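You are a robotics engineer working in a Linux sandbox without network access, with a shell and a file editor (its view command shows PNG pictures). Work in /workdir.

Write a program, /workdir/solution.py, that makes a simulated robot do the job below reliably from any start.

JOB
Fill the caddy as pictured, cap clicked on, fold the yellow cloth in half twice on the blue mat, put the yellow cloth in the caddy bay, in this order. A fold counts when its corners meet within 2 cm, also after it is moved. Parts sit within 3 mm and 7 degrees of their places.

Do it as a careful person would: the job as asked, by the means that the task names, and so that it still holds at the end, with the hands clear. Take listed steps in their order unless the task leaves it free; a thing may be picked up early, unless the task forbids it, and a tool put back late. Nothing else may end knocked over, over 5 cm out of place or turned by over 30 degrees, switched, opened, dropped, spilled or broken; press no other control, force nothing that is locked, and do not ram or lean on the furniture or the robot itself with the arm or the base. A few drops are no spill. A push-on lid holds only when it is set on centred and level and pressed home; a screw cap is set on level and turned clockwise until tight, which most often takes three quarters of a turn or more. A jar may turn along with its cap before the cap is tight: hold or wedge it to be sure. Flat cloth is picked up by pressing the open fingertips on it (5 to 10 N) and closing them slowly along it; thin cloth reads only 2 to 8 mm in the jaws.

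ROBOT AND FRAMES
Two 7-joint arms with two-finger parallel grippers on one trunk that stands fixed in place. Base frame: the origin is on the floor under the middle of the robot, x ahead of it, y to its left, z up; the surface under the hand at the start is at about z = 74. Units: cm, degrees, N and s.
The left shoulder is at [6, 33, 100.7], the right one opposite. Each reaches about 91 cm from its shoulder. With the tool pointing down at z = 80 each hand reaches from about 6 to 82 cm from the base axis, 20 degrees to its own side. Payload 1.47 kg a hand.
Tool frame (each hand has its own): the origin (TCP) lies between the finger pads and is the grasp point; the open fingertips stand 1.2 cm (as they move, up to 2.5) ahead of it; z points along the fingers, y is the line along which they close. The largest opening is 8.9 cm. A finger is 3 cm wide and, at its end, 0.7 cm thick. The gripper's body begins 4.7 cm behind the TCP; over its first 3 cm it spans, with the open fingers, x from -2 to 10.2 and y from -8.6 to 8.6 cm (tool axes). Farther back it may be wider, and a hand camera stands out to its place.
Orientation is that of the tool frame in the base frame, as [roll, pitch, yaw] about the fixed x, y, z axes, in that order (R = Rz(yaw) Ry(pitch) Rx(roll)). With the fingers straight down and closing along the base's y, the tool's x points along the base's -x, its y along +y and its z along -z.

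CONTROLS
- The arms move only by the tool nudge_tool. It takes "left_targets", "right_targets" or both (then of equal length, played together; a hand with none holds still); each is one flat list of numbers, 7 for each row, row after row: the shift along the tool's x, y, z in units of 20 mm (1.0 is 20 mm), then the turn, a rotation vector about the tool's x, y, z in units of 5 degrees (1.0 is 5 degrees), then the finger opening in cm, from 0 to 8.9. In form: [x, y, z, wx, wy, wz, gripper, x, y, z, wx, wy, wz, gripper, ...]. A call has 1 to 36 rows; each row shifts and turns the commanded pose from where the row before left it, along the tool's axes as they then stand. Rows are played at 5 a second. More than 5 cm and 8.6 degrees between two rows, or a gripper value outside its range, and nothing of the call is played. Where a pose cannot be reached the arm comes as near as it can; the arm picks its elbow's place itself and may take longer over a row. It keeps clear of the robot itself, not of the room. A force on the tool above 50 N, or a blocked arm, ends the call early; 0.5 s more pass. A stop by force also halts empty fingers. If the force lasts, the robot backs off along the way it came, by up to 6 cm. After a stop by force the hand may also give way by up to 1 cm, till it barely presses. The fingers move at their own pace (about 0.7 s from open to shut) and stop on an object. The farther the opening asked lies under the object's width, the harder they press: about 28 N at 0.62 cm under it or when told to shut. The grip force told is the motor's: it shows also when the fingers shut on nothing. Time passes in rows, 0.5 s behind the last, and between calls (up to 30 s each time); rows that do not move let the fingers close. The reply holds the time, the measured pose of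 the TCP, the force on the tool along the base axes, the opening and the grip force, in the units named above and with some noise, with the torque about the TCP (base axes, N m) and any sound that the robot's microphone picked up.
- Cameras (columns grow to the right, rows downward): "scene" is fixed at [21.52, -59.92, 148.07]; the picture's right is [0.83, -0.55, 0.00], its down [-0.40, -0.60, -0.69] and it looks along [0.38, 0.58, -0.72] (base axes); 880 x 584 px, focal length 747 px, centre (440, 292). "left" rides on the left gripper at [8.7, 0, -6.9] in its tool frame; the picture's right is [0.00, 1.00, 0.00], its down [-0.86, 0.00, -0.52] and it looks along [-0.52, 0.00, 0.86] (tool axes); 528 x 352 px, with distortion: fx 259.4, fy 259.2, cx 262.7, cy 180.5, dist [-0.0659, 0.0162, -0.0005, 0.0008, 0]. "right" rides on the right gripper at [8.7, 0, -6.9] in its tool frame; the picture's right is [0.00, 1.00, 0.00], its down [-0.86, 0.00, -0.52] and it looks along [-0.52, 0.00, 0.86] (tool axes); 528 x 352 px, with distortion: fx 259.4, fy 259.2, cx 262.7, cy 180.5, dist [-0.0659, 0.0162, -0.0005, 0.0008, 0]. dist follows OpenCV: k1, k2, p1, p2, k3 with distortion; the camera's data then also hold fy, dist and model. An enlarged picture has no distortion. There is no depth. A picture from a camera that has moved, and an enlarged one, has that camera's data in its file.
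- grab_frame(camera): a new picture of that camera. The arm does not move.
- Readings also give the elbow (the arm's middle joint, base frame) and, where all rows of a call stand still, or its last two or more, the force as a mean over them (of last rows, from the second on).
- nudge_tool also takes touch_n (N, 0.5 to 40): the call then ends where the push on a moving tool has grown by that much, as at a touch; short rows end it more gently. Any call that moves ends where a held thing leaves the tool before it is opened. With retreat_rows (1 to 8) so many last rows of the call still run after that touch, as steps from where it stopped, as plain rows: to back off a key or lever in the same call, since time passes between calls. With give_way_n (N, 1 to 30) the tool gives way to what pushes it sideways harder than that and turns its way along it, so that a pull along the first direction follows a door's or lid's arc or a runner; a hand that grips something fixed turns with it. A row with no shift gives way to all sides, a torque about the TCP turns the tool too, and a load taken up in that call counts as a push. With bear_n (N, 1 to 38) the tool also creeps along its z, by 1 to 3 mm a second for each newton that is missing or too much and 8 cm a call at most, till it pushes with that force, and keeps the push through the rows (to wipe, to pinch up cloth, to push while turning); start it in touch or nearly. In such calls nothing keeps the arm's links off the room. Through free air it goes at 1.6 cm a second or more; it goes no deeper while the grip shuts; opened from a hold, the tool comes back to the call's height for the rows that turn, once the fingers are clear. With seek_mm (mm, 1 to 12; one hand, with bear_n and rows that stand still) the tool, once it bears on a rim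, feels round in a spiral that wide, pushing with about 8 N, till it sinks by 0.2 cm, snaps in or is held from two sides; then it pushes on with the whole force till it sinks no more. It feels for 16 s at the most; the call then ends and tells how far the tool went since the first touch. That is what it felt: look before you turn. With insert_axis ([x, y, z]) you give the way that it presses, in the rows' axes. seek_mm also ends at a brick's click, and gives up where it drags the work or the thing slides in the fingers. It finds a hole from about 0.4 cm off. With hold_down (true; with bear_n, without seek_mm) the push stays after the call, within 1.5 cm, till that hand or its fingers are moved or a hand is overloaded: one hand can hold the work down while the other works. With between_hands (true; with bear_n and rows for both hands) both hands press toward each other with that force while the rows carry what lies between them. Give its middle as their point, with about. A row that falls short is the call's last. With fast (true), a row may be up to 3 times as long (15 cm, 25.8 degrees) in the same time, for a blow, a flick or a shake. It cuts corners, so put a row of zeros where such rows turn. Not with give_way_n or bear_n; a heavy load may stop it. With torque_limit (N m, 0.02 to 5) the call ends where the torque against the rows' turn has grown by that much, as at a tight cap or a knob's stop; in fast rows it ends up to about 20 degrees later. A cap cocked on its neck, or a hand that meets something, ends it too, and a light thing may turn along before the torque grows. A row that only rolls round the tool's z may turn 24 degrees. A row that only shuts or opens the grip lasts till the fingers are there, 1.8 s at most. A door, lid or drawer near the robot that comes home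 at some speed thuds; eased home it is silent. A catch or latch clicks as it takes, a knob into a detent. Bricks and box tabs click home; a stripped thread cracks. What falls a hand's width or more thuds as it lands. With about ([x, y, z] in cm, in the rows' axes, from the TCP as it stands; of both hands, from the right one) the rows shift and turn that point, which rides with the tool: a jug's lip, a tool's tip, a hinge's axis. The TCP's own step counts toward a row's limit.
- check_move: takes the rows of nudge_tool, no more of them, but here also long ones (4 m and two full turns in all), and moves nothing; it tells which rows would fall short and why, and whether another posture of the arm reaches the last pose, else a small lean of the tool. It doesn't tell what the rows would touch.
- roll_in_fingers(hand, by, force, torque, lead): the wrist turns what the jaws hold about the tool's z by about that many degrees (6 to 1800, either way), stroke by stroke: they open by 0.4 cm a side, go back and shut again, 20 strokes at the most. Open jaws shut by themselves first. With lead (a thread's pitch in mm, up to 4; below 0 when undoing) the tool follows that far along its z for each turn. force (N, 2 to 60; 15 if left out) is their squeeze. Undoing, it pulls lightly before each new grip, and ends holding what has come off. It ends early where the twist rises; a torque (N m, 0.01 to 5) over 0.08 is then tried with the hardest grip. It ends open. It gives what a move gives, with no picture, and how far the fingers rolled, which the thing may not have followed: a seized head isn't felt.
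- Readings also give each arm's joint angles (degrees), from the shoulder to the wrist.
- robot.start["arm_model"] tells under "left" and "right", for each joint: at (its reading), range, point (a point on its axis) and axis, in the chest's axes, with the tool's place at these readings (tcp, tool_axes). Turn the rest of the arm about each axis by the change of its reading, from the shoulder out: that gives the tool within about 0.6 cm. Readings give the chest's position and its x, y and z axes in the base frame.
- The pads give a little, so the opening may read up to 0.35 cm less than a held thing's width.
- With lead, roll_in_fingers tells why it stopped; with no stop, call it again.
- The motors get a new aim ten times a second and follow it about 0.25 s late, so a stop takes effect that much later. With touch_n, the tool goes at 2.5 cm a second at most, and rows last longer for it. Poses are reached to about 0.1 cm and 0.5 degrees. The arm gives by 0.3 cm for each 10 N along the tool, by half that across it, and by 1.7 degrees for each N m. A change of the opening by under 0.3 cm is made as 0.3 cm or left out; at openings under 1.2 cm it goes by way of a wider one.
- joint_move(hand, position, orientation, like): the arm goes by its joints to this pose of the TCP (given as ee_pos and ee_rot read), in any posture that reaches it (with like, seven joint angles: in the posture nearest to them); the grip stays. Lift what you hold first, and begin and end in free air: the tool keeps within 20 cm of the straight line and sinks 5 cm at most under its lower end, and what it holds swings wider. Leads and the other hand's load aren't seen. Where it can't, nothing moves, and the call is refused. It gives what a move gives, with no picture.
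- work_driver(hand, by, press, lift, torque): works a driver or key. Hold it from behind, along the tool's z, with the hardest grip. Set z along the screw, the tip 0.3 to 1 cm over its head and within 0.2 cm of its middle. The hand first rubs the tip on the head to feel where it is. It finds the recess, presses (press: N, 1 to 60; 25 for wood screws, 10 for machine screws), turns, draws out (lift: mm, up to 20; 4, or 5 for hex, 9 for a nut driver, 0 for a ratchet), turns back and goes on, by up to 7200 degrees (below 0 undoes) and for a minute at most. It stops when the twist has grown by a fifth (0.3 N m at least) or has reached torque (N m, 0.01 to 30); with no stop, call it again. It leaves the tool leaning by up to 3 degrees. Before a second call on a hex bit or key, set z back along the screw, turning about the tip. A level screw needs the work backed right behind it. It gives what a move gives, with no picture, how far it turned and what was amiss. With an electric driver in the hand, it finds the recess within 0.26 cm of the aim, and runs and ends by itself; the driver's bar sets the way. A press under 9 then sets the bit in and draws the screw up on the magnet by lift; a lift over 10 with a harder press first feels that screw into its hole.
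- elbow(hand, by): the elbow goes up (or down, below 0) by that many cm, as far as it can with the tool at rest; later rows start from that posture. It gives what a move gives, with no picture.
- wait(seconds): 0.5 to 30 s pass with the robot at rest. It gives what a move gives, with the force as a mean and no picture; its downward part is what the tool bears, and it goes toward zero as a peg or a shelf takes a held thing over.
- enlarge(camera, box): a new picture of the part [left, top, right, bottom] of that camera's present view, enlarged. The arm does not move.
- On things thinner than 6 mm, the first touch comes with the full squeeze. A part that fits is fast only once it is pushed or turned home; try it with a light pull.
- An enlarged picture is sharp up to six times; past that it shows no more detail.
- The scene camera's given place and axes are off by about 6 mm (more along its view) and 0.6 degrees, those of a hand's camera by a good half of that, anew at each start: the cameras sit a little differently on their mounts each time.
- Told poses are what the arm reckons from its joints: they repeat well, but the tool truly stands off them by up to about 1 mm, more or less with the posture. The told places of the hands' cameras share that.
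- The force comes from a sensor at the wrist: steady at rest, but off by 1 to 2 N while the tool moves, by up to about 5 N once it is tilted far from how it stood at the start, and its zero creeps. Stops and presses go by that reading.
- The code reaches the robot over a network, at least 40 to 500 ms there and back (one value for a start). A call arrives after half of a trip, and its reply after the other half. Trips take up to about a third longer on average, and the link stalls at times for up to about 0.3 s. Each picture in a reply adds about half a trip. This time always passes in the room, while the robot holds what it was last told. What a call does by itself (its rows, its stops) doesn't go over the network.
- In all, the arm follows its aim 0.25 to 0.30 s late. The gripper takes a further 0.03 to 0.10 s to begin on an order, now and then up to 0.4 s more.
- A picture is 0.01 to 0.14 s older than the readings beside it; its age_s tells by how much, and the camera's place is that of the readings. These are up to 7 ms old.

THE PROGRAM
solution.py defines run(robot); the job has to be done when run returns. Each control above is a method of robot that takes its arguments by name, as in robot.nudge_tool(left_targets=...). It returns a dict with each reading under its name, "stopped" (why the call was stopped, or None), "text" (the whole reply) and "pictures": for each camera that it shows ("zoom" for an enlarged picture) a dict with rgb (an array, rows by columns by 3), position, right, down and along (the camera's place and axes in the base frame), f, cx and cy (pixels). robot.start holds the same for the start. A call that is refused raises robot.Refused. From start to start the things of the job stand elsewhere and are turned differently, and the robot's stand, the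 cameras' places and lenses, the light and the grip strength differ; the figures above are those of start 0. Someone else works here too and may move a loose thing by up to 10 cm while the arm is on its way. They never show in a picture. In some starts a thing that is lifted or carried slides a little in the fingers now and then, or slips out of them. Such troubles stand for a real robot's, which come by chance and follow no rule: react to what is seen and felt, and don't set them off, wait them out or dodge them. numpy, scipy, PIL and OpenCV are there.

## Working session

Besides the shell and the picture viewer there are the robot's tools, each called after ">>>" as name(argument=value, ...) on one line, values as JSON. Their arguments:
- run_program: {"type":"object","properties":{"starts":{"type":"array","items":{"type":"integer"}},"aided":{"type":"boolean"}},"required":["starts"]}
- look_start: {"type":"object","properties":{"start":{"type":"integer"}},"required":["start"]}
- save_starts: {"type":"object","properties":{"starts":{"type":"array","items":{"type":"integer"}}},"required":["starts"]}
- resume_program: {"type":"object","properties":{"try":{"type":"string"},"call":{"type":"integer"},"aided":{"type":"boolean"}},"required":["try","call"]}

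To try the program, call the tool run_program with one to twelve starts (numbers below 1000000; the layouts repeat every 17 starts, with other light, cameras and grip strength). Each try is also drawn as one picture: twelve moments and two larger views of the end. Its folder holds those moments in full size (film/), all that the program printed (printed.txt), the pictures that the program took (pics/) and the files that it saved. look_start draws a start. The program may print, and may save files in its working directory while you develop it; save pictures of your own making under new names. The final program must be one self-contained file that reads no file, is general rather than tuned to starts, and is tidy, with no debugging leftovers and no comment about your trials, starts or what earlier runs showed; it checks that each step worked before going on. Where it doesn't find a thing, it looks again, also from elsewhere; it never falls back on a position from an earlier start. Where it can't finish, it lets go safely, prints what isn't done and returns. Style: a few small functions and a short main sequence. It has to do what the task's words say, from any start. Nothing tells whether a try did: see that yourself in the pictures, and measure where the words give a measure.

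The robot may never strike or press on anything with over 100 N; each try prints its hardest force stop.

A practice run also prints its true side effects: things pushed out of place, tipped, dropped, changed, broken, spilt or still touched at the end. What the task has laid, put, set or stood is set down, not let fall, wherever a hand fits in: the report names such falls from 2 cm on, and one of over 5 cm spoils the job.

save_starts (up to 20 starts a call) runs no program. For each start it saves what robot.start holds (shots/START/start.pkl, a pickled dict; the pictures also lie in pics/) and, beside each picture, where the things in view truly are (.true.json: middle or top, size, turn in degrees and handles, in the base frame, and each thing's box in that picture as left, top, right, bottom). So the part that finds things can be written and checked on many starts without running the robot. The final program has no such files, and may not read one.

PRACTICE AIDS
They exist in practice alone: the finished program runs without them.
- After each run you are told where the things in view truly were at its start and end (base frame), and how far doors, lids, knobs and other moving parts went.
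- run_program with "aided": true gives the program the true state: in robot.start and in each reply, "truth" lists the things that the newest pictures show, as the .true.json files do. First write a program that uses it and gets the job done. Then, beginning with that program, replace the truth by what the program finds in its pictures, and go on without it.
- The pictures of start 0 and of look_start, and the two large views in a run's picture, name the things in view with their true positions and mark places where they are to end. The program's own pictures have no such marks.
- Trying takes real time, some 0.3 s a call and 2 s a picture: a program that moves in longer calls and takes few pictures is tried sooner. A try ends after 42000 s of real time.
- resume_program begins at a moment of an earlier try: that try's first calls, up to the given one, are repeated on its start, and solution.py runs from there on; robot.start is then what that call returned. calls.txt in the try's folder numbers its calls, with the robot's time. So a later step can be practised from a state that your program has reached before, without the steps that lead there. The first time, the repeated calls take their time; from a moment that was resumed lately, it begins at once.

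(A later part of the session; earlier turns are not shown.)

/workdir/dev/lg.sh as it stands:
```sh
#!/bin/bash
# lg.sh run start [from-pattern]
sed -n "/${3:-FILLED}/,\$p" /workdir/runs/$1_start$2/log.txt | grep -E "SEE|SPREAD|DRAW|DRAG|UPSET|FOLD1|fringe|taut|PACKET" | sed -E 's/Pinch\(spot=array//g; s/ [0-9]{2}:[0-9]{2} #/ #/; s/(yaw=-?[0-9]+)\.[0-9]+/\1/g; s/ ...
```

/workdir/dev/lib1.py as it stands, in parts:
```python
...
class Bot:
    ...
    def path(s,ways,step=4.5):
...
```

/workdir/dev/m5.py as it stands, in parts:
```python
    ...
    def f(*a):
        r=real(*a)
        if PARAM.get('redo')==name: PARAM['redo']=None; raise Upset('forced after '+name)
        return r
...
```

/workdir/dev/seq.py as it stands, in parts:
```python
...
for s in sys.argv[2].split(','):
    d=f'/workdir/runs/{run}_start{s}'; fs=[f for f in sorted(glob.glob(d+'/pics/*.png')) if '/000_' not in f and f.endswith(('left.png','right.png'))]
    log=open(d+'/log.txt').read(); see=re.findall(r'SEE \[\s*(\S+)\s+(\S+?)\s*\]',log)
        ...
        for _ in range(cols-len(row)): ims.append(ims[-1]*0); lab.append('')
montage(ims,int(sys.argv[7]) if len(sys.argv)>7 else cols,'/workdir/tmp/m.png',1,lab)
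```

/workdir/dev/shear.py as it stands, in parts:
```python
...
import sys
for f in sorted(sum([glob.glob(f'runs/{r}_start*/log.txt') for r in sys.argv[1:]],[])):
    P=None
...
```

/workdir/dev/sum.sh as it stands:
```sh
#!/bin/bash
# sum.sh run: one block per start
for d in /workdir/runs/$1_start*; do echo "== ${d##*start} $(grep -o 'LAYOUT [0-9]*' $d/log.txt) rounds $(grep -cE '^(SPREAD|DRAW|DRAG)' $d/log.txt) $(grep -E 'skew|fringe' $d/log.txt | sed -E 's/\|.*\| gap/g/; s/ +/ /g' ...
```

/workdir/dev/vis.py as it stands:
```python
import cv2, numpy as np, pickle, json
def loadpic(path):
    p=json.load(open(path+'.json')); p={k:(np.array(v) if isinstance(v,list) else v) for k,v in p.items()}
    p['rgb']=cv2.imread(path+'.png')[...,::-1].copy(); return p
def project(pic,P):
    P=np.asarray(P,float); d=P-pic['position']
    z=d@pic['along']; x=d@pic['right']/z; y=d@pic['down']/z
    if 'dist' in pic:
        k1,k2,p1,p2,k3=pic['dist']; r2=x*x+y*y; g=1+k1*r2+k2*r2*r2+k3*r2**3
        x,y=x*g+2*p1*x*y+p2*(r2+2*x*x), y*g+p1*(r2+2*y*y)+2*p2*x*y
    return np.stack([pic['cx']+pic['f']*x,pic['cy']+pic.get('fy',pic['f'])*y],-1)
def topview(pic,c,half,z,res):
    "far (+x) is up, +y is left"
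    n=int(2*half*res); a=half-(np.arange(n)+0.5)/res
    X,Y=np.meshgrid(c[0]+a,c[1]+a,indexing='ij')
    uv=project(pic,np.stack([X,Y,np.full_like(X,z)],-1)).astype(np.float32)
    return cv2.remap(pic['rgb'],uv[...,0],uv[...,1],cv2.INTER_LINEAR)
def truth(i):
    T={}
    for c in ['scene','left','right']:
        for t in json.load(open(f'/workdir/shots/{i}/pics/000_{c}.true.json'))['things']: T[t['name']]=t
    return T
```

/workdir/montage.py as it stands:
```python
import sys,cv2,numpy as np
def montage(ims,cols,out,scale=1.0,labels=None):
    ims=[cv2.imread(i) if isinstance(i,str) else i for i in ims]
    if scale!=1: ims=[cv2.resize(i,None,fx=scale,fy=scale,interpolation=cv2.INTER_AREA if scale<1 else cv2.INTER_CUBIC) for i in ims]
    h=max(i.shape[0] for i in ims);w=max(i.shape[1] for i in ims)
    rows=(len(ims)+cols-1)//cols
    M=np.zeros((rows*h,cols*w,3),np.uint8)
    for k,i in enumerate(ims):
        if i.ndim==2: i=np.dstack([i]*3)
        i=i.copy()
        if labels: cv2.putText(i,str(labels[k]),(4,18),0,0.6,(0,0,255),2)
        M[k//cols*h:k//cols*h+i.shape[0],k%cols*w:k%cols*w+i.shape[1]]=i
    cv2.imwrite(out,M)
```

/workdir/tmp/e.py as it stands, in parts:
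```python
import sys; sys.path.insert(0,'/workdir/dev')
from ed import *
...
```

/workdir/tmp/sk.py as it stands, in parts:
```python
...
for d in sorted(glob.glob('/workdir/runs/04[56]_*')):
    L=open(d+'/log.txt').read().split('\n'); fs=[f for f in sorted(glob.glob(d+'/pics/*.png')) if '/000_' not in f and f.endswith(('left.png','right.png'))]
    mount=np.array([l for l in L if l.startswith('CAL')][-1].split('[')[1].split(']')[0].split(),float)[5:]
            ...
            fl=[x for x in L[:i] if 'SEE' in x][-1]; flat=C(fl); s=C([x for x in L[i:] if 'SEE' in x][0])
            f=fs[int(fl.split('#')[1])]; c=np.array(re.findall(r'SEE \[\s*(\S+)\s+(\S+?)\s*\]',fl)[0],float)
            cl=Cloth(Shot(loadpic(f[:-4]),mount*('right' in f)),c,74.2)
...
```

>>> run_program(starts=[66,67,68,69,70,71,72,73,74,75,76,79], aided=true)

```text
start 66: the program ran to its end; ended at 550 s after 229 calls; force stops 0; side effects: none; picture: runs/052_start66/film.png
truly, at the start (base frame, cm): white caddy middle [65.8, -14.7, 75.4], turned 13.0 degrees; screen spray middle [43.6, -28.9, 79.3], turned -91.0 degrees; dust brush middle [50.4, -21.9, 78.4], turned -83.0 degrees; swab tube middle [45.2, -23.3, 78.0], turned -54.0 degrees; cleaning putty pot middle [49.2, -14.3, 76.1], turned -86.0 degrees; spray cap middle [56.1, -32.8, 75.4], turned -178.0 degrees; yellow cloth middle [56.0, 41.0, 75.6], its own corners [[58.7, 47.7, 74.1], [52.3, 41.8, 74.1], [51.3, 30.1, 74.2], [66.3, 43.1, 74.1]], 25% lying open; blue mat top [60.2, 13.5, 74.1], turned -90.0 degrees; caddy bay top [66.6, -18.1, 74.5], turned 13.0 degrees; white charging lead middle [52.6, -41.5, 74.2]; wide white plug middle [64.0, -38.8, 74.4], turned -90.0 degrees
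truly, at the end (base frame, cm): white caddy middle [65.7, -14.8, 75.4], turned 13.0 degrees; screen spray middle [56.7, -7.0, 79.8], turned -100.0 degrees; dust brush middle [61.0, -6.0, 79.0], turned -113.0 degrees; swab tube middle [64.8, -5.2, 78.6], turned -74.0 degrees; cleaning putty pot middle [70.0, -4.0, 76.7], turned -96.0 degrees; spray cap middle [56.7, -7.0, 84.2], turned -166.0 degrees; yellow cloth middle [65.9, -18.6, 74.9], its own corners [[60.4, -26.4, 75.0], [60.5, -26.3, 75.3], [60.2, -25.7, 75.7], [61.0, -26.1, 75.0]], 26% lying open; blue mat top [60.2, 13.5, 74.1], turned -90.0 degrees; caddy bay top [66.5, -18.2, 74.5], turned 13.0 degrees; marker pen middle [24.0, 63.6, 86.9], turned 5.0 degrees; white charging lead middle [52.6, -41.5, 74.2]; desk fan speed dial middle [20.8, 77.2, 90.7], turned to 0.0 degrees (shut 0.0, open 120.0); wide white plug middle [64.0, -38.8, 74.4], turned -90.0 degrees; ink pad middle [5.0, 68.6, 86.8], turned 0.0 degrees; desk fan middle [22.1, 84.1, 105.9], turned -10.0 degrees; slim white plug middle [64.0, -44.2, 74.4], turned -90.0 degrees
truly, parts that move: desk fan speed dial turns from 0 (shut) to 120 (open) degrees: 0 at the start, 0 to 0 on the way, 0 at the end

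start 67: the program ran to its end; ended at 1000 s after 449 calls; force stops 0; side effects: none; picture: runs/052_start67/film.png
truly, at the start (base frame, cm): white caddy middle [67.2, -6.1, 75.4], turned -1.0 degrees; screen spray middle [49.5, -29.3, 79.3], turned -112.0 degrees; dust brush middle [43.5, -14.8, 78.4], turned -113.0 degrees; swab tube middle [49.6, -15.6, 78.0], turned 63.0 degrees; cleaning putty pot middle [47.7, -4.4, 76.1], turned -67.0 degrees; spray cap middle [64.8, -27.1, 75.4], turned 135.0 degrees; yellow cloth middle [61.5, 50.0, 75.7], its own corners [[63.5, 56.8, 74.1], [58.1, 50.6, 74.1], [56.8, 38.8, 74.3], [72.3, 53.2, 74.1]], 26% lying open; blue mat top [60.2, 18.5, 74.1], turned -90.0 degrees; caddy bay top [67.1, -9.6, 74.5], turned -1.0 degrees; wide white plug middle [64.0, -33.8, 74.4], turned -90.0 degrees; white charging lead middle [52.6, -36.5, 74.2]; slim white plug middle [64.0, -39.2, 74.4], turned -90.0 degrees; blue cased phone middle [78.2, -35.1, 78.9], turned -90.0 degrees; wide black plug middle [64.0, -44.8, 74.4], turned -90.0 degrees; black charging lead middle [52.6, -47.5, 74.2]
truly, at the end (base frame, cm): white caddy middle [67.2, -6.1, 75.4], turned -1.0 degrees; screen spray middle [60.3, 3.6, 79.9], turned 169.0 degrees; dust brush middle [64.8, 3.6, 79.0], turned -172.0 degrees; swab tube middle [68.7, 3.4, 78.6], turned 82.0 degrees; cleaning putty pot middle [74.0, 3.4, 76.7], turned -40.0 degrees; spray cap middle [60.3, 3.6, 84.2], turned 156.0 degrees; yellow cloth middle [64.5, 28.1, 75.1], its own corners [[64.9, 12.3, 74.4], [50.7, 24.2, 74.2], [61.8, 25.0, 76.5], [65.3, 36.7, 74.2]], 31% lying open; blue mat top [60.2, 18.5, 74.1], turned -90.0 degrees; caddy bay top [67.1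, -9.6, 74.5], turned -1.0 degrees; white charging lead middle [52.6, -36.5, 74.2]; wide white plug middle [64.0, -33.8, 74.4], turned -90.0 degrees; black charging lead middle [52.6, -47.5, 74.2]; slim white plug middle [64.0, -39.2, 74.4], turned -90.0 degrees; wide black plug middle [64.0, -44.8, 74.4], turned -90.0 degrees

start 68: the program ran to its end; ended at 570 s after 272 calls; force stops 0; side effects: none; picture: runs/052_start68/film.png
truly, at the start (base frame, cm): white caddy middle [55.7, -9.9, 75.4], turned 7.0 degrees; screen spray middle [49.9, -32.0, 79.3], turned -61.0 degrees; dust brush middle [41.4, -20.9, 78.4], turned -99.0 degrees; swab tube middle [66.6, -30.2, 78.0], turned 61.0 degrees; cleaning putty pot middle [38.6, -13.2, 76.1], turned -60.0 degrees; spray cap middle [43.7, -30.2, 75.4], turned -171.0 degrees; yellow cloth middle [59.8, 38.2, 75.8], its own corners [[63.3, 43.2, 74.1], [55.2, 40.1, 74.1], [53.0, 28.9, 74.2], [70.9, 39.2, 74.1]], 27% lying open; blue mat top [55.2, 13.5, 74.1], turned -90.0 degrees; caddy bay top [56.1, -13.3, 74.5], turned 7.0 degrees; white charging lead middle [47.6, -41.5, 74.2]; wide white plug middle [59.0, -38.8, 74.4], turned -90.0 degrees
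truly, at the end (base frame, cm): white caddy middle [55.7, -9.9, 75.4], turned 8.0 degrees; screen spray middle [47.4, -1.4, 79.8], turned -62.0 degrees; dust brush middle [51.9, -0.8, 79.0], turned -139.0 degrees; swab tube middle [55.7, -0.3, 78.6], turned 91.0 degrees; cleaning putty pot middle [61.0, 0.4, 76.6], turned -61.0 degrees; spray cap middle [47.4, -1.4, 84.2], turned -171.0 degrees; yellow cloth middle [55.5, -12.9, 74.9], its own corners [[49.6, -20.8, 74.8], [49.9, -21.0, 75.3], [49.7, -20.4, 75.5], [49.6, -20.8, 74.6]], 26% lying open; blue mat top [55.2, 13.5, 74.1], turned -90.0 degrees; caddy bay top [56.2, -13.4, 74.5], turned 8.0 degrees; marker pen middle [19.0, 63.6, 86.9], turned 5.0 degrees; white charging lead middle [47.6, -41.5, 74.2]; wide white plug middle [59.0, -38.8, 74.4], turned -90.0 degrees; desk fan speed dial middle [15.8, 77.2, 90.7], turned to 0.0 degrees (shut 0.0, open 120.0); desk fan vanes middle [16.3, 80.0, 112.5], turned to 0.0 degrees (shut 0.0, open 180.0); slim white plug middle [59.0, -44.2, 74.4], turned -90.0 degrees; black charging lead middle [47.6, -52.5, 74.2]
truly, parts that move: desk fan speed dial turns from 0 (shut) to 120 (open) degrees: 0 at the start, 0 to 0 on the way, 0 at the end; desk fan vanes turns from 0 (shut) to 180 (open) degrees: 0 at the start, 0 to 0 on the way, 0 at the end

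start 69: the program ran to its end; ended at 521 s after 256 calls; force stops 0; side effects: none; picture: runs/052_start69/film.png
truly, at the start (base frame, cm): white caddy middle [51.6, -12.5, 75.4], turned 175.0 degrees; screen spray middle [48.1, -30.9, 79.3], turned -137.0 degrees; dust brush middle [34.2, -30.2, 78.4], turned -90.0 degrees; swab tube middle [36.2, -22.2, 78.0], turned -93.0 degrees; cleaning putty pot middle [36.7, -15.0, 76.1], turned -91.0 degrees; spray cap middle [58.2, -30.9, 75.4], turned 18.0 degrees; yellow cloth middle [50.4, 28.5, 75.8], its own corners [[53.9, 35.2, 74.5], [46.8, 30.5, 74.1], [43.9, 16.6, 74.2], [61.3, 29.5, 74.2]], 27% lying open; blue mat top [50.2, 8.5, 74.1], turned -90.0 degrees; caddy bay top [51.8, -9.0, 74.6], turned 175.0 degrees; wide white plug middle [54.0, -43.8, 74.4], turned -90.0 degrees; white charging lead middle [42.6, -46.5, 74.2]; slim white plug middle [54.0, -49.2, 74.4], turned -90.0 degrees; blue cased phone middle [68.2, -45.1, 78.9], turned -90.0 degrees; caddy leaflet middle [79.6, 6.6, 87.3], turned -88.0 degrees
truly, at the end (base frame, cm): white caddy middle [51.8, -12.7, 75.4], turned 176.0 degrees; screen spray middle [58.3, -22.8, 79.7], turned -146.0 degrees; dust brush middle [53.7, -22.5, 78.8], turned -130.0 degrees; swab tube middle [49.8, -22.2, 78.4], turned -104.0 degrees; cleaning putty pot middle [44.5, -21.9, 76.5], turned -80.0 degrees; spray cap middle [58.3, -22.9, 84.1], turned 101.0 degrees; yellow cloth middle [49.8, -8.9, 75.0], its own corners [[42.2, -14.7, 75.8], [42.4, -15.0, 75.7], [42.4, -14.4, 76.0], [42.2, -15.0, 75.1]], 26% lying open; blue mat top [50.2, 8.5, 74.1], turned -90.0 degrees; caddy bay top [52.0, -9.2, 74.6], turned 176.0 degrees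; white charging lead middle [42.6, -46.5, 74.2]; wide white plug middle [54.0, -43.8, 74.4], turned -90.0 degrees; desk fan middle [12.1, 79.1, 105.9], turned -10.0 degrees; slim white plug middle [54.0, -49.2, 74.4], turned -90.0 degrees; wide black plug middle [54.0, -54.8, 74.4], turned -90.0 degrees; black charging lead middle [42.6, -57.5, 74.2]

start 70: the program ran to its end; ended at 559 s after 222 calls; force stops 0; side effects: none; picture: runs/052_start70/film.png
truly, at the start (base frame, cm): white caddy middle [71.5, -26.7, 75.3], turned 90.0 degrees; screen spray middle [50.6, -35.0, 79.3], turned 127.0 degrees; dust brush middle [51.7, -14.4, 78.4], turned -119.0 degrees; swab tube middle [51.9, -19.1, 78.0], turned 110.0 degrees; cleaning putty pot middle [46.2, -15.1, 76.1], turned -90.0 degrees; spray cap middle [52.1, -25.4, 75.4], turned -150.0 degrees; yellow cloth middle [62.4, 31.7, 75.7], its own corners [[65.4, 38.8, 74.5], [58.8, 32.9, 74.1], [58.2, 20.0, 74.2], [72.8, 32.6, 74.1]], 25% lying open; blue mat top [60.2, 8.5, 74.1], turned -90.0 degrees; caddy bay top [75.0, -26.7, 74.4], turned 90.0 degrees; white charging lead middle [52.6, -46.5, 74.2]; wide white plug middle [64.0, -43.8, 74.4], turned -90.0 degrees
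truly, at the end (base frame, cm): white caddy middle [71.6, -26.7, 75.3], turned 90.0 degrees; screen spray middle [62.0, -33.8, 79.7], turned 166.0 degrees; dust brush middle [62.0, -29.3, 78.8], turned -79.0 degrees; swab tube middle [62.0, -25.5, 78.4], turned 110.0 degrees; cleaning putty pot middle [61.9, -20.1, 76.5], turned -60.0 degrees; spray cap middle [62.0, -33.8, 84.0], turned -161.0 degrees; yellow cloth middle [75.4, -26.1, 74.9], its own corners [[68.4, -19.8, 74.5], [68.5, -19.7, 74.6], [69.0, -19.4, 74.8], [68.3, -20.8, 74.5]], 25% lying open; blue mat top [60.2, 8.5, 74.1], turned -90.0 degrees; caddy bay top [75.1, -26.7, 74.4], turned 90.0 degrees; marker pen middle [24.0, 58.6, 86.9], turned 5.0 degrees; desk fan middle [22.1, 79.1, 105.9], turned -10.0 degrees; white charging lead middle [52.6, -46.5, 74.2]; wide white plug middle [64.0, -43.8, 74.4], turned -90.0 degrees; slim white plug middle [64.0, -49.2, 74.4], turned -90.0 degrees

start 71: the program ran to its end; ended at 521 s after 244 calls; force stops 0; side effects: none; picture: runs/052_start71/film.png
truly, at the start (base frame, cm): white caddy middle [47.9, -19.4, 75.3], turned -88.0 degrees; screen spray middle [35.5, -35.0, 79.3], turned -30.0 degrees; dust brush middle [31.2, -22.0, 78.4], turned -90.0 degrees; swab tube middle [29.4, -14.8, 78.0], turned -55.0 degrees; cleaning putty pot middle [28.9, -27.8, 76.1], turned -117.0 degrees; spray cap middle [43.3, -35.9, 75.4], turned 68.0 degrees; yellow cloth middle [48.3, 37.9, 75.4], its own corners [[53.7, 42.8, 74.1], [44.8, 40.5, 74.1], [37.4, 30.2, 74.2], [58.9, 34.9, 74.1]], 29% lying open; blue mat top [45.2, 13.5, 74.1], turned -90.0 degrees; caddy bay top [44.4, -19.5, 74.4], turned -88.0 degrees; caddy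 leaflet middle [74.9, 12.5, 87.3], turned -91.0 degrees; wide white plug middle [49.0, -38.8, 74.4], turned -90.0 degrees; white charging lead middle [37.6, -41.5, 74.2]; blue cased phone middle [63.2, -40.1, 78.9], turned -90.0 degrees; slim white plug middle [49.0, -44.2, 74.4], turned -90.0 degrees; wide black plug middle [49.0, -49.8, 74.4], turned -90.0 degrees
truly, at the end (base frame, cm): white caddy middle [47.9, -19.4, 75.3], turned -88.0 degrees; screen spray middle [57.2, -12.0, 79.7], turned 12.0 degrees; dust brush middle [57.4, -16.4, 78.8], turned -50.0 degrees; swab tube middle [57.6, -20.2, 78.4], turned -85.0 degrees; cleaning putty pot middle [57.8, -25.6, 76.5], turned 162.0 degrees; spray cap middle [57.2, -12.0, 84.0], turned 103.0 degrees; yellow cloth middle [43.5, -19.7, 74.8], its own corners [[36.3, -26.3, 74.8], [36.5, -26.1, 74.9], [36.3, -25.5, 75.4], [37.8, -26.5, 74.6]], 26% lying open; blue mat top [45.2, 13.5, 74.1], turned -90.0 degrees; caddy bay top [44.4, -19.6, 74.4], turned -88.0 degrees; wide white plug middle [49.0, -38.8, 74.4], turned -90.0 degrees; white charging lead middle [37.6, -41.5, 74.2]; marker pen middle [9.0, 63.6, 86.9], turned 5.0 degrees; slim white plug middle [49.0, -44.2, 74.4], turned -90.0 degrees; blue cased phone middle [63.2, -40.1, 78.9], turned -90.0 degrees; wide black plug middle [49.0, -49.8, 74.4], turned -90.0 degrees; black charging lead middle [37.6, -52.5, 74.2]

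start 72: the program ran to its end; ended at 496 s after 222 calls; force stops 0; side effects: none; picture: runs/052_start72/film.png
truly, at the start (base frame, cm): white caddy middle [64.4, -28.7, 75.3], turned 97.0 degrees; screen spray middle [45.0, -40.2, 79.3], turned -88.0 degrees; dust brush middle [42.9, -20.1, 78.4], turned -89.0 degrees; swab tube middle [44.6, -28.2, 78.0], turned 89.0 degrees; cleaning putty pot middle [62.3, -13.5, 76.2], turned 93.0 degrees; spray cap middle [45.1, -33.6, 75.4], turned -102.0 degrees; yellow cloth middle [60.0, 38.2, 75.6], its own corners [[63.1, 44.7, 74.1], [56.6, 39.7, 74.1], [56.0, 26.6, 74.2], [71.2, 41.2, 74.1]], 27% lying open; blue mat top [60.2, 8.5, 74.1], turned -90.0 degrees; caddy bay top [67.9, -28.3, 74.4], turned 97.0 degrees; white charging lead middle [52.6, -46.5, 74.2]; wide white plug middle [64.0, -43.8, 74.4], turned -90.0 degrees
truly, at the end (base frame, cm): white caddy middle [64.2, -28.6, 75.3], turned 96.0 degrees; screen spray middle [55.5, -36.7, 79.7], turned -25.0 degrees; dust brush middle [55.0, -32.2, 78.8], turned -53.0 degrees; swab tube middle [54.5, -28.3, 78.4], turned 89.0 degrees; cleaning putty pot middle [53.9, -23.1, 76.5], turned 83.0 degrees; spray cap middle [55.5, -36.7, 84.0], turned -122.0 degrees; yellow cloth middle [67.6, -26.4, 74.9], its own corners [[60.2, -21.3, 74.6], [60.0, -21.3, 74.8], [60.6, -20.8, 75.0], [60.3, -21.6, 74.5]], 26% lying open; blue mat top [60.2, 8.5, 74.1], turned -90.0 degrees; caddy bay top [67.7, -28.2, 74.4], turned 96.0 degrees; marker pen middle [24.0, 58.6, 86.9], turned 5.0 degrees; desk fan speed dial middle [20.8, 72.2, 90.7], turned to 0.0 degrees (shut 0.0, open 120.0); desk fan vanes middle [21.3, 75.0, 112.5], turned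 to 0.0 degrees (shut 0.0, open 180.0); desk fan middle [22.1, 79.1, 105.9], turned -10.0 degrees; ink pad middle [5.0, 63.6, 86.8], turned 0.0 degrees; white charging lead middle [52.6, -46.5, 74.2]; wide white plug middle [64.0, -43.8, 74.4], turned -90.0 degrees
truly, parts that move: desk fan speed dial turns from 0 (shut) to 120 (open) degrees: 0 at the start, 0 to 0 on the way, 0 at the end; desk fan vanes turns from 0 (shut) to 180 (open) degrees: 0 at the start, 0 to 0 on the way, 0 at the end

start 73: the program ran to its end; ended at 518 s after 241 calls; force stops 0; side effects: none; picture: runs/052_start73/film.png
truly, at the start (base frame, cm): white caddy middle [64.8, -13.2, 75.3], turned -93.0 degrees; screen spray middle [43.5, -29.3, 79.3], turned 145.0 degrees; dust brush middle [46.2, -22.3, 78.4], turned -58.0 degrees; swab tube middle [50.4, -27.8, 78.0], turned -115.0 degrees; cleaning putty pot middle [44.9, -10.1, 76.1], turned -86.0 degrees; spray cap middle [44.2, -16.3, 75.4], turned 38.0 degrees; yellow cloth middle [63.7, 51.4, 75.7], its own corners [[68.3, 56.6, 74.4], [60.3, 53.7, 74.1], [55.5, 42.0, 74.6], [74.6, 50.2, 74.1]], 27% lying open; blue mat top [60.2, 18.5, 74.1], turned -90.0 degrees; caddy bay top [61.3, -13.0, 74.4], turned -93.0 degrees; white charging lead middle [52.6, -36.5, 74.2]; wide white plug middle [64.0, -33.8, 74.4], turned -90.0 degrees; slim white plug middle [64.0, -39.2, 74.4], turned -90.0 degrees
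truly, at the end (base frame, cm): white caddy middle [64.8, -13.2, 75.3], turned -93.0 degrees; screen spray middle [74.8, -6.6, 79.7], turned 172.0 degrees; dust brush middle [74.6, -11.1, 78.8], turned -28.0 degrees; swab tube middle [74.3, -15.0, 78.4], turned -44.0 degrees; cleaning putty pot middle [74.0, -20.2, 76.5], turned 174.0 degrees; spray cap middle [74.8, -6.6, 84.0], turned 37.0 degrees; yellow cloth middle [61.1, -12.9, 74.8], its own corners [[53.2, -19.2, 74.7], [53.6, -18.1, 75.7], [53.5, -19.1, 75.3], [53.4, -18.5, 74.8]], 26% lying open; blue mat top [60.2, 18.5, 74.1], turned -90.0 degrees; caddy bay top [61.3, -13.0, 74.4], turned -93.0 degrees; white charging lead middle [52.6, -36.5, 74.2]; black charging lead middle [52.6, -47.5, 74.2]; wide black plug middle [64.0, -44.8, 74.4], turned -90.0 degrees

start 74: the program ran to its end; ended at 507 s after 232 calls; force stops 0; side effects: none; picture: runs/052_start74/film.png
truly, at the start (base frame, cm): white caddy middle [66.6, -19.5, 75.4], turned -169.0 degrees; screen spray middle [61.3, -39.1, 79.3], turned 94.0 degrees; dust brush middle [51.4, -25.6, 78.4], turned -75.0 degrees; swab tube middle [43.9, -28.2, 78.0], turned -127.0 degrees; cleaning putty pot middle [46.3, -18.1, 76.1], turned -99.0 degrees; spray cap middle [54.3, -40.4, 75.4], turned -72.0 degrees; yellow cloth middle [56.4, 31.2, 75.6], its own corners [[56.1, 37.7, 74.4], [53.2, 29.9, 74.1], [57.8, 18.9, 74.7], [65.1, 39.0, 74.1]], 26% lying open; blue mat top [60.2, 8.5, 74.1], turned -90.0 degrees; caddy bay top [65.9, -16.1, 74.5], turned -169.0 degrees; white charging lead middle [52.6, -46.5, 74.2]; wide white plug middle [64.0, -43.8, 74.4], turned -90.0 degrees; slim white plug middle [64.0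, -49.2, 74.4], turned -90.0 degrees; black charging lead middle [52.6, -57.5, 74.2]; blue cased phone middle [78.2, -45.1, 78.9], turned -90.0 degrees; wide black plug middle [64.0, -54.8, 74.4], turned -90.0 degrees
truly, at the end (base frame, cm): white caddy middle [66.5, -19.6, 75.4], turned -170.0 degrees; screen spray middle [75.2, -27.8, 79.7], turned 108.0 degrees; dust brush middle [70.8, -28.6, 78.8], turned -104.0 degrees; swab tube middle [67.0, -29.3, 78.4], turned -147.0 degrees; cleaning putty pot middle [61.7, -30.1, 76.5], turned -132.0 degrees; spray cap middle [75.2, -27.8, 84.1], turned -62.0 degrees; yellow cloth middle [64.9, -16.1, 74.9], its own corners [[58.8, -24.2, 74.7], [59.2, -23.8, 75.1], [59.2, -23.1, 75.5], [59.1, -23.9, 74.6]], 27% lying open; blue mat top [60.2, 8.5, 74.1], turned -90.0 degrees; caddy bay top [65.9, -16.1, 74.5], turned -170.0 degrees; desk fan middle [22.1, 79.1, 105.9], turned -10.0 degrees; white charging lead middle [52.6, -46.5, 74.2]; wide white plug middle [64.0, -43.8, 74.4], turned -90.0 degrees; slim white plug middle [64.0, -49.2, 74.4], turned -90.0 degrees

start 75: the program ran to its end; ended at 791 s after 377 calls; force stops 0; side effects: none; picture: runs/052_start75/film.png
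truly, at the start (base frame, cm): white caddy middle [57.5, -23.6, 75.3], turned 90.0 degrees; screen spray middle [67.4, -9.0, 79.3], turned 37.0 degrees; dust brush middle [39.4, -22.4, 78.4], turned -72.0 degrees; swab tube middle [38.8, -27.5, 78.0], turned -95.0 degrees; cleaning putty pot middle [38.6, -12.6, 76.1], turned -159.0 degrees; spray cap middle [40.1, -34.3, 75.4], turned -26.0 degrees; yellow cloth middle [59.1, 39.0, 75.7], its own corners [[60.0, 46.1, 74.2], [54.9, 39.1, 74.1], [58.1, 26.1, 74.2], [68.3, 43.5, 74.1]], 26% lying open; blue mat top [55.2, 13.5, 74.1], turned -90.0 degrees; caddy bay top [61.0, -23.6, 74.4], turned 90.0 degrees; white charging lead middle [47.6, -41.5, 74.2]; wide white plug middle [59.0, -38.8, 74.4], turned -90.0 degrees
truly, at the end (base frame, cm): white caddy middle [57.4, -23.7, 75.3], turned 91.0 degrees; screen spray middle [47.9, -30.9, 79.7], turned 38.0 degrees; dust brush middle [47.8, -26.3, 78.8], turned -32.0 degrees; swab tube middle [47.7, -22.5, 78.4], turned -65.0 degrees; cleaning putty pot middle [47.7, -17.1, 76.5], turned -179.0 degrees; spray cap middle [47.9, -30.9, 84.0], turned -108.0 degrees; yellow cloth middle [60.3, -23.1, 75.2], its own corners [[54.4, -16.0, 74.9], [55.6, -16.1, 75.2], [55.1, -15.5, 74.5], [54.9, -15.6, 74.6]], 23% lying open; blue mat top [55.2, 13.5, 74.1], turned -90.0 degrees; caddy bay top [60.9, -23.6, 74.4], turned 91.0 degrees; white charging lead middle [47.6, -41.5, 74.2]; wide white plug middle [59.0, -38.8, 74.4], turned -90.0 degrees; slim white plug middle [59.0, -44.2, 74.4], turned -90.0 degrees; black charging lead middle [47.6, -52.5, 74.2]; desk fan middle [17.1, 84.1, 105.9], turned -10.0 degrees; wide black plug middle [59.0, -49.8, 74.4],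 turned -90.0 degrees; blue cased phone middle [73.2, -40.1, 78.9], turned -90.0 degrees

start 76: the program ran to its end; ended at 1069 s after 421 calls; force stops 0; side effects: none; picture: runs/052_start76/film.png
truly, at the start (base frame, cm): white caddy middle [74.5, -17.4, 75.4], turned -172.0 degrees; screen spray middle [60.0, -42.5, 79.3], turned 134.0 degrees; dust brush middle [56.6, -29.3, 78.4], turned -128.0 degrees; swab tube middle [53.4, -40.6, 78.0], turned -23.0 degrees; cleaning putty pot middle [58.9, -19.3, 76.1], turned -179.0 degrees; spray cap middle [83.0, -37.7, 75.4], turned 76.0 degrees; yellow cloth middle [74.4, 23.8, 75.7], its own corners [[79.6, 29.6, 74.7], [70.9, 26.5, 74.1], [64.3, 13.8, 74.2], [85.1, 21.1, 74.2]], 29% lying open; blue mat top [70.2, 3.5, 74.1], turned -90.0 degrees; caddy bay top [74.0, -13.9, 74.6], turned -172.0 degrees; marker pen middle [34.0, 53.6, 86.9], turned 5.0 degrees; white charging lead middle [62.6, -51.5, 74.2]
truly, at the end (base frame, cm): white caddy middle [74.4, -17.5, 75.4], turned -172.0 degrees; screen spray middle [82.7, -26.1, 79.8], turned 125.0 degrees; dust brush middle [78.3, -26.7, 78.8], turned -137.0 degrees; swab tube middle [74.4, -27.2, 78.4], turned -3.0 degrees; cleaning putty pot middle [69.2, -27.9, 76.5], turned 172.0 degrees; spray cap middle [82.7, -26.1, 84.1], turned 105.0 degrees; yellow cloth middle [70.7, 13.8, 74.7], its own corners [[75.7, 28.3, 74.1], [61.1, 28.9, 75.1], [56.3, 0.5, 74.5], [77.6, -0.5, 74.8]], 72% lying open; blue mat top [70.2, 3.5, 74.1], turned -90.0 degrees; caddy bay top [74.0, -14.0, 74.6], turned -172.0 degrees; marker pen middle [34.0, 53.6, 86.9], turned 5.0 degrees; desk fan speed dial middle [30.8, 67.2, 90.7], turned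 to 0.0 degrees (shut 0.0, open 120.0); desk fan vanes middle [31.3, 70.0, 112.5], turned to 0.0 degrees (shut 0.0, open 180.0); ink pad middle [15.0, 58.6, 86.8], turned 0.0 degrees; desk fan middle [32.1, 74.1, 105.9], turned -10.0 degrees
truly, parts that move: desk fan speed dial turns from 0 (shut) to 120 (open) degrees: 0 at the start, 0 to 0 on the way, 0 at the end; desk fan vanes turns from 0 (shut) to 180 (open) degrees: 0 at the start, 0 to 0 on the way, 0 at the end

start 79: the program ran to its end; ended at 656 s after 260 calls; force stops 0; side effects: none; picture: runs/052_start79/film.png
truly, at the start (base frame, cm): white caddy middle [74.7, -28.3, 75.3], turned -90.0 degrees; screen spray middle [62.8, -43.4, 79.3], turned -25.0 degrees; dust brush middle [56.2, -32.0, 78.4], turned -90.0 degrees; swab tube middle [53.4, -27.6, 78.0], turned 25.0 degrees; cleaning putty pot middle [55.0, -21.2, 76.1], turned -150.0 degrees; spray cap middle [55.0, -37.2, 75.4], turned -67.0 degrees; yellow cloth middle [73.0, 25.7, 75.7], its own corners [[73.8, 33.2, 74.1], [68.7, 26.3, 74.1], [68.9, 14.8, 74.2], [82.0, 29.2, 74.1]], 26% lying open; blue mat top [70.2, 3.5, 74.1], turned -90.0 degrees; caddy bay top [71.2, -28.3, 74.4], turned -90.0 degrees
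truly, at the end (base frame, cm): white caddy middle [74.9, -28.1, 75.3], turned -90.0 degrees; screen spray middle [84.5, -21.0, 79.7], turned -42.0 degrees; dust brush middle [84.5, -25.4, 78.8], turned -70.0 degrees; swab tube middle [84.6, -29.4, 78.4], turned 85.0 degrees; cleaning putty pot middle [84.5, -34.6, 76.5], turned -48.0 degrees; spray cap middle [84.5, -21.0, 84.0], turned -67.0 degrees; yellow cloth middle [71.2, -28.0, 74.9], its own corners [[63.6, -34.4, 74.7], [64.0, -34.4, 75.2], [64.1, -33.3, 75.5], [63.4, -34.3, 74.5]], 26% lying open; blue mat top [70.2, 3.5, 74.1], turned -90.0 degrees; caddy bay top [71.4, -28.1, 74.4], turned -90.0 degrees; marker pen middle [34.0, 53.6, 86.9], turned 5.0 degrees; desk fan speed dial middle [30.8, 67.2, 90.7], turned to 0.0 degrees (shut 0.0, open 120.0); desk fan vanes middle [31.3, 70.0, 112.5], turned to 0.0 degrees (shut 0.0, open 180.0); ink pad middle [15.0, 58.6, 86.8], turned 0.0 degrees; desk fan middle [32.1, 74.1, 105.9], turned -10.0 degrees
truly, parts that move: desk fan speed dial turns from 0 (shut) to 120 (open) degrees: 0 at the start, 0 to 0 on the way, 0 at the end; desk fan vanes turns from 0 (shut) to 180 (open) degrees: 0 at the start, 0 to 0 on the way, 0 at the end
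```

```bash
cd /workdir; dev/sum.sh 052
```

```text
== 66 LAYOUT 15 rounds 3  skew -1.40; fringe 0.45 g 0.5/0.9; fringe 0.94 g 0.9/1.1; 
== 67 LAYOUT 16 rounds 16  skew -1.04; END (too many rounds)
UPSET stopped in row 6 (right hand): the held thing left the tool [ 51.55 -23.    85.46] [[48.7, -24.0, 77.1], -144.0, 74]
UPSET the second fold is not even l w8.84 f0 Fz0 r w8.87 f0 Fz0 g 3.3/3.9
UPSET stopped in row 29 (left hand): the held thing left the tool l w0.00 f23 Fz0 r w8.87 f0 Fz1 g 21.6/21.6
== 68 LAYOUT 0 rounds 5  skew 0.99; skew -1.31; fringe 0.50 g 0.5/0.8; fringe 0.41 g 0.6/1.0; 
UPSET the part is not in the fingers [ 43.76 -30.26  77.32] [[43.6, -24.7, 75.4], -171.0, 0]
== 69 LAYOUT 1 rounds 5  skew -0.55; fringe 0.67 g 0.8/1.2; fringe 0.71 g 0.6/1.1; 
== 70 LAYOUT 2 rounds 3  skew -1.08; fringe 0.72 g 0.9/1.0; fringe 0.58 g 1.6/1.6; 
== 71 LAYOUT 3 rounds 3  skew -1.46; fringe 0.79 g 0.6/1.1; fringe 0.63 g 1.8/2.0; 
UPSET the part is not in the fingers [ 28.97 -27.73  79.24] [[29.3, -24.4, 76.1], -110.0, 0]
== 72 LAYOUT 4 rounds 3  skew -1.26; fringe 0.68 g 0.5/1.2; fringe 0.77 g 0.9/1.0; 
== 73 LAYOUT 5 rounds 4  skew 0.89; skew 0.47; fringe 0.95 g 1.4/1.7; fringe 0.53 g 1.2/1.5; 
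UPSET the cloth is not in the fingers l w0.28 f4 Fz-0 r w0.09 f0 Fz-0 g 37.5/37.5
== 74 LAYOUT 6 rounds 3  skew -1.18; fringe 0.70 g 0.9/1.1; fringe 0.70 g 1.2/1.4; 
== 75 LAYOUT 7 rounds 7  skew -1.05; fringe 0.74 g 0.8/1.1; fringe 1.24 g 0.9/1.1; skew -0.28; fringe 1.34 g 1.7/1.9; END (the cloth does not lie folded in the bay)
UPSET the cloth does not lie folded in the bay l w8.84 f0 Fz1 r w8.88 f0 Fz0 g 0.9/1.1
UPSET the cloth does not lie folded in the bay l w8.88 f0 Fz0 r w8.88 f0 Fz0 g 1.2/1.2
== 76 LAYOUT 8 rounds 16  skew 1.30; skew 0.18; fringe 0.68 g 0.9/1.4; fringe 1.71 g 1.6/2.0; END (too many rounds)
UPSET the cloth does not lie folded in the bay l w8.88 f0 Fz-0 r w8.88 f0 Fz-1 g 1.6/2.0
== 79 LAYOUT 11 rounds 3  skew 2.96; skew 0.37; fringe 0.78 g 1.2/1.5; fringe 0.77 g 1.2/1.6; 
UPSET stopped in row 6 (right hand): the held thing left the tool [ 57.79 -22.48  83.79] [[53.7, -21.6, 76.1], -147.0, 0]
```

```bash
cd /workdir; for s in 67 76; do echo == $s; dev/lg.sh 052 $s | sed -E 's/yaw=//g; s/, 0\., 0\.//g; s/; the commanded pose is now the measured one//' | cut -c1-130; done
```

```text
== 67
 SEE 62.19 46.75 area 195 w 18.14 d 17.10 full 0.62 turn -20.0 349.3 #54
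DRAG 58.41, 41.15, -3 40.88 11.86
 SEE 53.84 28.07 area 336 w 31.51 d 16.78 full 0.63 turn -11.7 364.3 #55
SPREAD -60 doubt -1.09 61.06, 33.65, 78, 45.44, 16.37, 21 90, 90 23.28
 taut 26.15 
 SEE 55.71 26.91 area 725 w 29.64 d 26.09 full 0.93 turn 1.1 399.1 #56
SPREAD 180 doubt -1.09 44.95, 40.27, 93, 45.83, 14.4 , 93 90, 90 25.88
 taut 26.29 
 SEE 54.69 25.78 area 757 w 29.47 d 26.41 full 0.97 turn 3.7 432.9 #57
FOLD1 {'left': 55.55, 38.76, 93, 'right': 56.77, 13.12, 94, -0.08, 1. }
 SEE 55.92 21.82 area 422 w 14.54 d 29.85 full 0.97 turn -0.2 471.7 #58
 SEE 52.52 21.73 area 415 w 14.70 d 29.55 full 0.95 turn -0.2 493.5 #59
 SEE 60.8 21.48 area 200 w 14.60 d 16.08 full 0.85 turn -0.1 536.4 #60
PACKET pose 52.37 21.73 -0.22 strip 29.85 14.54 extent 0.4 -7.52 16.47 7.08 
UPSET the second fold is not even l w8.84 f0 Fz0 r w8.87 f0 Fz0 
 SEE 60.92 21.47 area 198 w 14.60 d 15.90 full 0.85 turn -1.1 545.2 #61
DRAW left 54.46, 26.32, -1
 SEE 51.58 24.12 area 208 w 15.79 d 16.05 full 0.82 turn 27.7 576.1 #62
DRAW left 47.74, 17.67, 14
 SEE 51.35 23.62 area 220 w 17.28 d 18.70 full 0.67 turn 19.7 610.1 #63
DRAW left 50.38, 29.59, 18
UPSET stopped in row 29 left hand: the held thing left the tool l w0.00 f23 Fz0 r w8.87 f0 Fz1 
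 SEE 62.25 30.45 area 247 w 24.67 d 16.05 full 0.62 turn -14.8 645.3 #64
 SEE 62.15 30.42 area 245 w 24.64 d 15.79 full 0.63 turn -14.9 647.3 #65
SPREAD -60 doubt 0.15 69.26, 37.06, 75, 53.72, 21.59, 54, 5.84, 8.12 90, 90 21.92
 taut 25.23 
 SEE 62.55 27.68 area 360 w 31.18 d 18.57 full 0.62 turn -8.5 682.3 #66
 SEE 62.33 27.75 area 350 w 31.14 d 18.28 full 0.61 turn -8.0 683.7 #67
DRAW left 54.94, 22.43, -120
 SEE 54.48 26.82 area 219 w 27.36 d 14.66 full 0.54 turn -4.2 721.7 #68
SPREAD -60 doubt 0.50 55.41, 37.59, 106, 47.53, 15.69, 95 90, 90 23.27
 taut 28.72 
 SEE 62.96 26.46 area 243 w 32.98 d 13.17 full 0.55 turn -1.1 753.8 #69
 SEE 62.71 26.95 area 235 w 32.05 d 12.95 full 0.56 turn -0.8 755.2 #70
SPREAD 180 doubt 1.57 67.64, 40.14, 47, 58.58, 21.7 , 71, 6.78, 19.88 90, 90 20.54
 taut 21.65 
 SEE 66.38 24.18 area 202 w 29.98 d 11.78 full 0.57 turn -5.0 789.5 #71
 SEE 66.35 24.02 area 201 w 30.39 d 11.62 full 0.57 turn -6.7 791.7 #72
DRAW left 69.76, 13.74, -0
 SEE 49.28 24.6 area 224 w 26.72 d 13.54 full 0.61 turn -2.6 822.2 #73
SPREAD -60 doubt -0.74 53.49, 35.12, 102, 52.77, 12.49, 82 90, 90 22.64
 taut 28.63 
 SEE 59.28 28.15 area 367 w 33.12 d 21.32 full 0.52 turn -2.5 858.4 #74
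 SEE 59.12 28.09 area 365 w 33.08 d 21.20 full 0.52 turn -2.1 860.5 #75
SPREAD 180 doubt -0.12 69.39, 40.99, 34, 50.82, 25. , 48, 7.99, 8.96 90, 90 24.50
 taut 24.68 
 SEE 63.94 28.04 area 289 w 27.17 d 22.84 full 0.46 turn -25.5 897.7 #76
 SEE 63.91 27.99 area 281 w 27.03 d 22.75 full 0.45 turn -25.3 898.9 #77
DRAW left 66.59, 14.5 , 63
 SEE 55.79 28.18 area 288 w 18.17 d 25.80 full 0.61 turn 28.9 928.3 #78
SPREAD -60 doubt -0.62 66.53, 30.71, 80, 49.36, 17.36, 33 90, 90 21.75
 taut 25.71 
 SEE 65.97 29.83 area 375 w 24.41 d 24.68 full 0.62 turn -34.0 963.1 #79
 SEE 65.77 29.8 area 370 w 24.26 d 24.73 full 0.61 turn -34.1 964.7 #80
SPREAD 180 doubt 0.54 68.7 , 39.88, 6, 52.87, 25.56, 60, 8.33, 14.82 90, 90 21.34
 taut 21.71 
 SEE 66.37 26.62 area 251 w 24.10 d 19.26 full 0.54 turn -43.1 993.9 #81
 SEE 66.13 26.51 area 247 w 24.19 d 19.29 full 0.52 turn -44.0 996.1 #82
== 76
 SEE 76.59 21.13 area 228 w 22.44 d 16.44 full 0.61 turn -20.8 245.2 #32
DRAG 66.68, 15.91, -24 51.12 -0.99
 SEE 64.08 13.16 area 425 w 21.89 d 28.34 full 0.68 turn 28.8 265.9 #33
SPREAD -60 doubt -0.37 78.58, 11.01, -56, 13.92, -20.77, 55.62, 2.54, 18 0, 90 24.47
 taut 23.72 
 SEE 65.15 14.25 area 802 w 29.81 d 29.17 full 0.92 turn 7.0 306.3 #34
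DRAW left 54.24, 1.6 , 1
 SEE 68.81 15.81 area 475 w 34.59 d 18.10 full 0.75 turn -12.9 343.1 #35
 SEE 68.84 15.8 area 477 w 34.65 d 18.11 full 0.75 turn -13.2 345.2 #36
SPREAD -60 doubt 2.61 73.76, 30.26, 114, 74.58, 10.15, 27, 28.38, 14.77 90, 0 20.12
 taut 19.69 
 SEE 70.32 12.31 area 598 w 26.29 d 26.03 full 0.87 turn 18.6 388.7 #37
 SEE 70.2 12.36 area 590 w 26.15 d 25.93 full 0.87 turn 18.6 391.0 #38
SPREAD -90 doubt 0.12 56.66, 20.4 , 111, 64.78, -1.41, 121 90, 90 23.28
 taut 23.81 
 SEE 68.49 11.36 area 714 w 30.10 d 26.03 full 0.91 turn 2.5 428.9 #39
 SEE 68.53 11.28 area 712 w 30.20 d 26.08 full 0.90 turn 3.0 431.1 #40
SPREAD 180 doubt -1.80 57.31, 23.99, 95, 59.73, -2.7 , 99 90, 90 26.79
 taut 27.06 
 SEE 65.68 13.79 area 722 w 30.24 d 25.31 full 0.94 turn 0.4 473.6 #41
SPREAD 180 doubt -0.89 55.47, 26.84, 93, 56.57, 0.01, 100 90, 90 26.85
 taut 26.73 
 SEE 65.88 13.23 area 731 w 29.85 d 25.47 full 0.96 turn 1.0 513.0 #42
FOLD1 {'left': 67.51, 26.03, 90, 'right': 68.08, 0.07, 90, -0.16, 11. }
 SEE 65.75 10.15 area 428 w 14.65 d 30.26 full 0.96 turn 0.4 560.6 #43
 SEE 62.54 10.01 area 424 w 14.68 d 30.20 full 0.95 turn 0.4 584.2 #44
 SEE 70.2 10.15 area 210 w 14.91 d 14.78 full 0.95 turn 0.4 633.2 #45
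PACKET pose 62.51 10.01 0.4 strip 30.25 14.64 extent 0.3 -7.37 15.08 7.54 
 fringe 0.68 
 SEE 60.7 11.61 area 212 w 14.73 d 14.93 full 0.96 turn 1.7 661.2 #46
 SEE 55.02 11.53 area 211 w 14.72 d 15.06 full 0.95 turn 0.7 685.7 #48
 SEE 73.49 -14.53 area 217 w 15.22 d 15.64 full 0.91 turn 3.9 730.2 #50
 fringe 1.71 
UPSET the cloth does not lie folded in the bay l w8.88 f0 Fz-0 r w8.88 f0 Fz-1 
 SEE 73.5 -14.37 area 218 w 15.26 d 15.73 full 0.90 turn 2.5 741.8 #51
DRAW right 66.82, -10.25, 8
 SEE 72.58 11.36 area 166 w 15.80 d 14.51 full 0.72 turn 0.1 765.6 #52
DRAW left 70.59, 7.46, -0, 3. , -0.01
 SEE 66.84 10.07 area 231 w 15.15 d 22.37 full 0.68 turn 14.5 797.6 #53
SPREAD -60 doubt 0.12 75. , 13.89, -48, 6.01, -6.7 , 58.42, 2.6 , 16 0, 90 20.05
 taut 20.66 
 SEE 73.6 16.04 area 283 w 28.80 d 14.49 full 0.67 turn 1.4 837.6 #54
 SEE 73.36 16.08 area 283 w 28.94 d 14.72 full 0.66 turn 1.8 840.0 #55
SPREAD 180 doubt 2.10 77.23, 28.24, 27, 8.01, 4.11, 68.62, 10.51, 60, 10.88, 19.12 90, 90 19.71
 taut 22.82 
 SEE 72.72 13.34 area 424 w 29.16 d 17.21 full 0.84 turn 3.2 883.2 #56
 SEE 72.12 13.38 area 423 w 28.89 d 17.41 full 0.84 turn 5.8 886.2 #57
DRAW right 67.43, -0.33, -91, 0.13, 6. 
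 SEE 63.57 10.57 area 204 w 12.98 d 27.06 full 0.58 turn -20.2 919.8 #58
DRAG 54.75, 19.43, -86 51.12 -0.93
 SEE 63.94 9.21 area 189 w 24.83 d 11.55 full 0.65 turn -41.3 945.9 #59
SPREAD -60 doubt -1.10 73.68, 16.47, 10, 3.93, 0.73, 54.8 , 3.96, -19 90, 90 22.65
 taut 24.14 
 SEE 75.65 14.09 area 296 w 24.04 d 23.07 full 0.53 turn -32.2 987.1 #60
 SEE 75.37 14.15 area 291 w 23.98 d 22.46 full 0.54 turn -32.3 989.5 #61
DRAW left 62.27, 9.65, 59
 SEE 69.8 16.04 area 307 w 17.42 d 32.54 full 0.54 turn 24.0 1024.6 #62
 SEE 69.72 15.97 area 306 w 17.40 d 32.53 full 0.54 turn 24.2 1026.6 #63
SPREAD -60 doubt 2.37 67.72, 23.32, 139, 61.45, 2.36, 55 90, 90 21.86
 taut 24.04 
 SEE 69.3 14.38 area 612 w 28.69 d 24.64 full 0.86 turn -2.6 1062.5 #64
 SEE 69.32 14.37 area 609 w 28.70 d 24.72 full 0.85 turn -2.6 1064.7 #65
```

```bash
cd /workdir; cat > dev/rounds.py <<'E'
import sys,glob,re; sys.path.insert(0,'/workdir'); sys.path.insert(0,'/workdir/dev')
from vis import *
from montage import montage
# rounds.py run:start:first ... : the picture before each round, true corners (blue, numbered), pinches (red)
ims=[];lab=[];px=200;half=20;R=px/half/2
for a in sys.argv[1:]:
    run,s,first=a.split(':'); d=f'/workdir/runs/{run}_start{s}'
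    fs=[f for f in sorted(glob.glob(d+'/pics/*.png')) if '/000_' not in f and f.endswith(('left.png','right.png'))]; n=0
    for l in open(d+'/log.txt'):
        if ' SEE ' in l: see=l
        if re.match('SPREAD|DRAW|DRAG|FOLD1',l):
            n+=1
            if n<=int(first): continue
            c=np.array(re.search(r'SEE \[\s*(\S+)\s+(\S+?)\s*\]',see).groups(),float); f=fs[int(re.search(r'#(\d+)',see)[1])]
            im=topview(loadpic(f[:-4]),c,half,74.2,R)[:px,:px,::-1].copy(); P=lambda q:(int((half-(q[1]-c[1]))*R),int((half-(q[0]-c[0]))*R))
            if '|' in see:
                for i,t in enumerate(see.split('|')[1].split()): q=[float(v) for v in t.split(',')]; cv2.circle(im,P(q),2,(0,0,0),-1); cv2.putText(im,str(i),P(q),0,0.45,(255,255,255),1)
            for m in re.finditer(r'spot=array\(\[\s*(\S+?)\s*,\s*(\S+?)\s*\]',l): cv2.circle(im,P([float(v) for v in m.groups()]),4,(0,0,255),2)
            ims.append(im); lab.append(f'{s}.{n} {l[:6]}')
montage(ims,7,'/workdir/tmp/m.png',1,lab)
E
python3 dev/rounds.py 052:67:4 052:76:7 048:57:1
```

```text
(no output)
```

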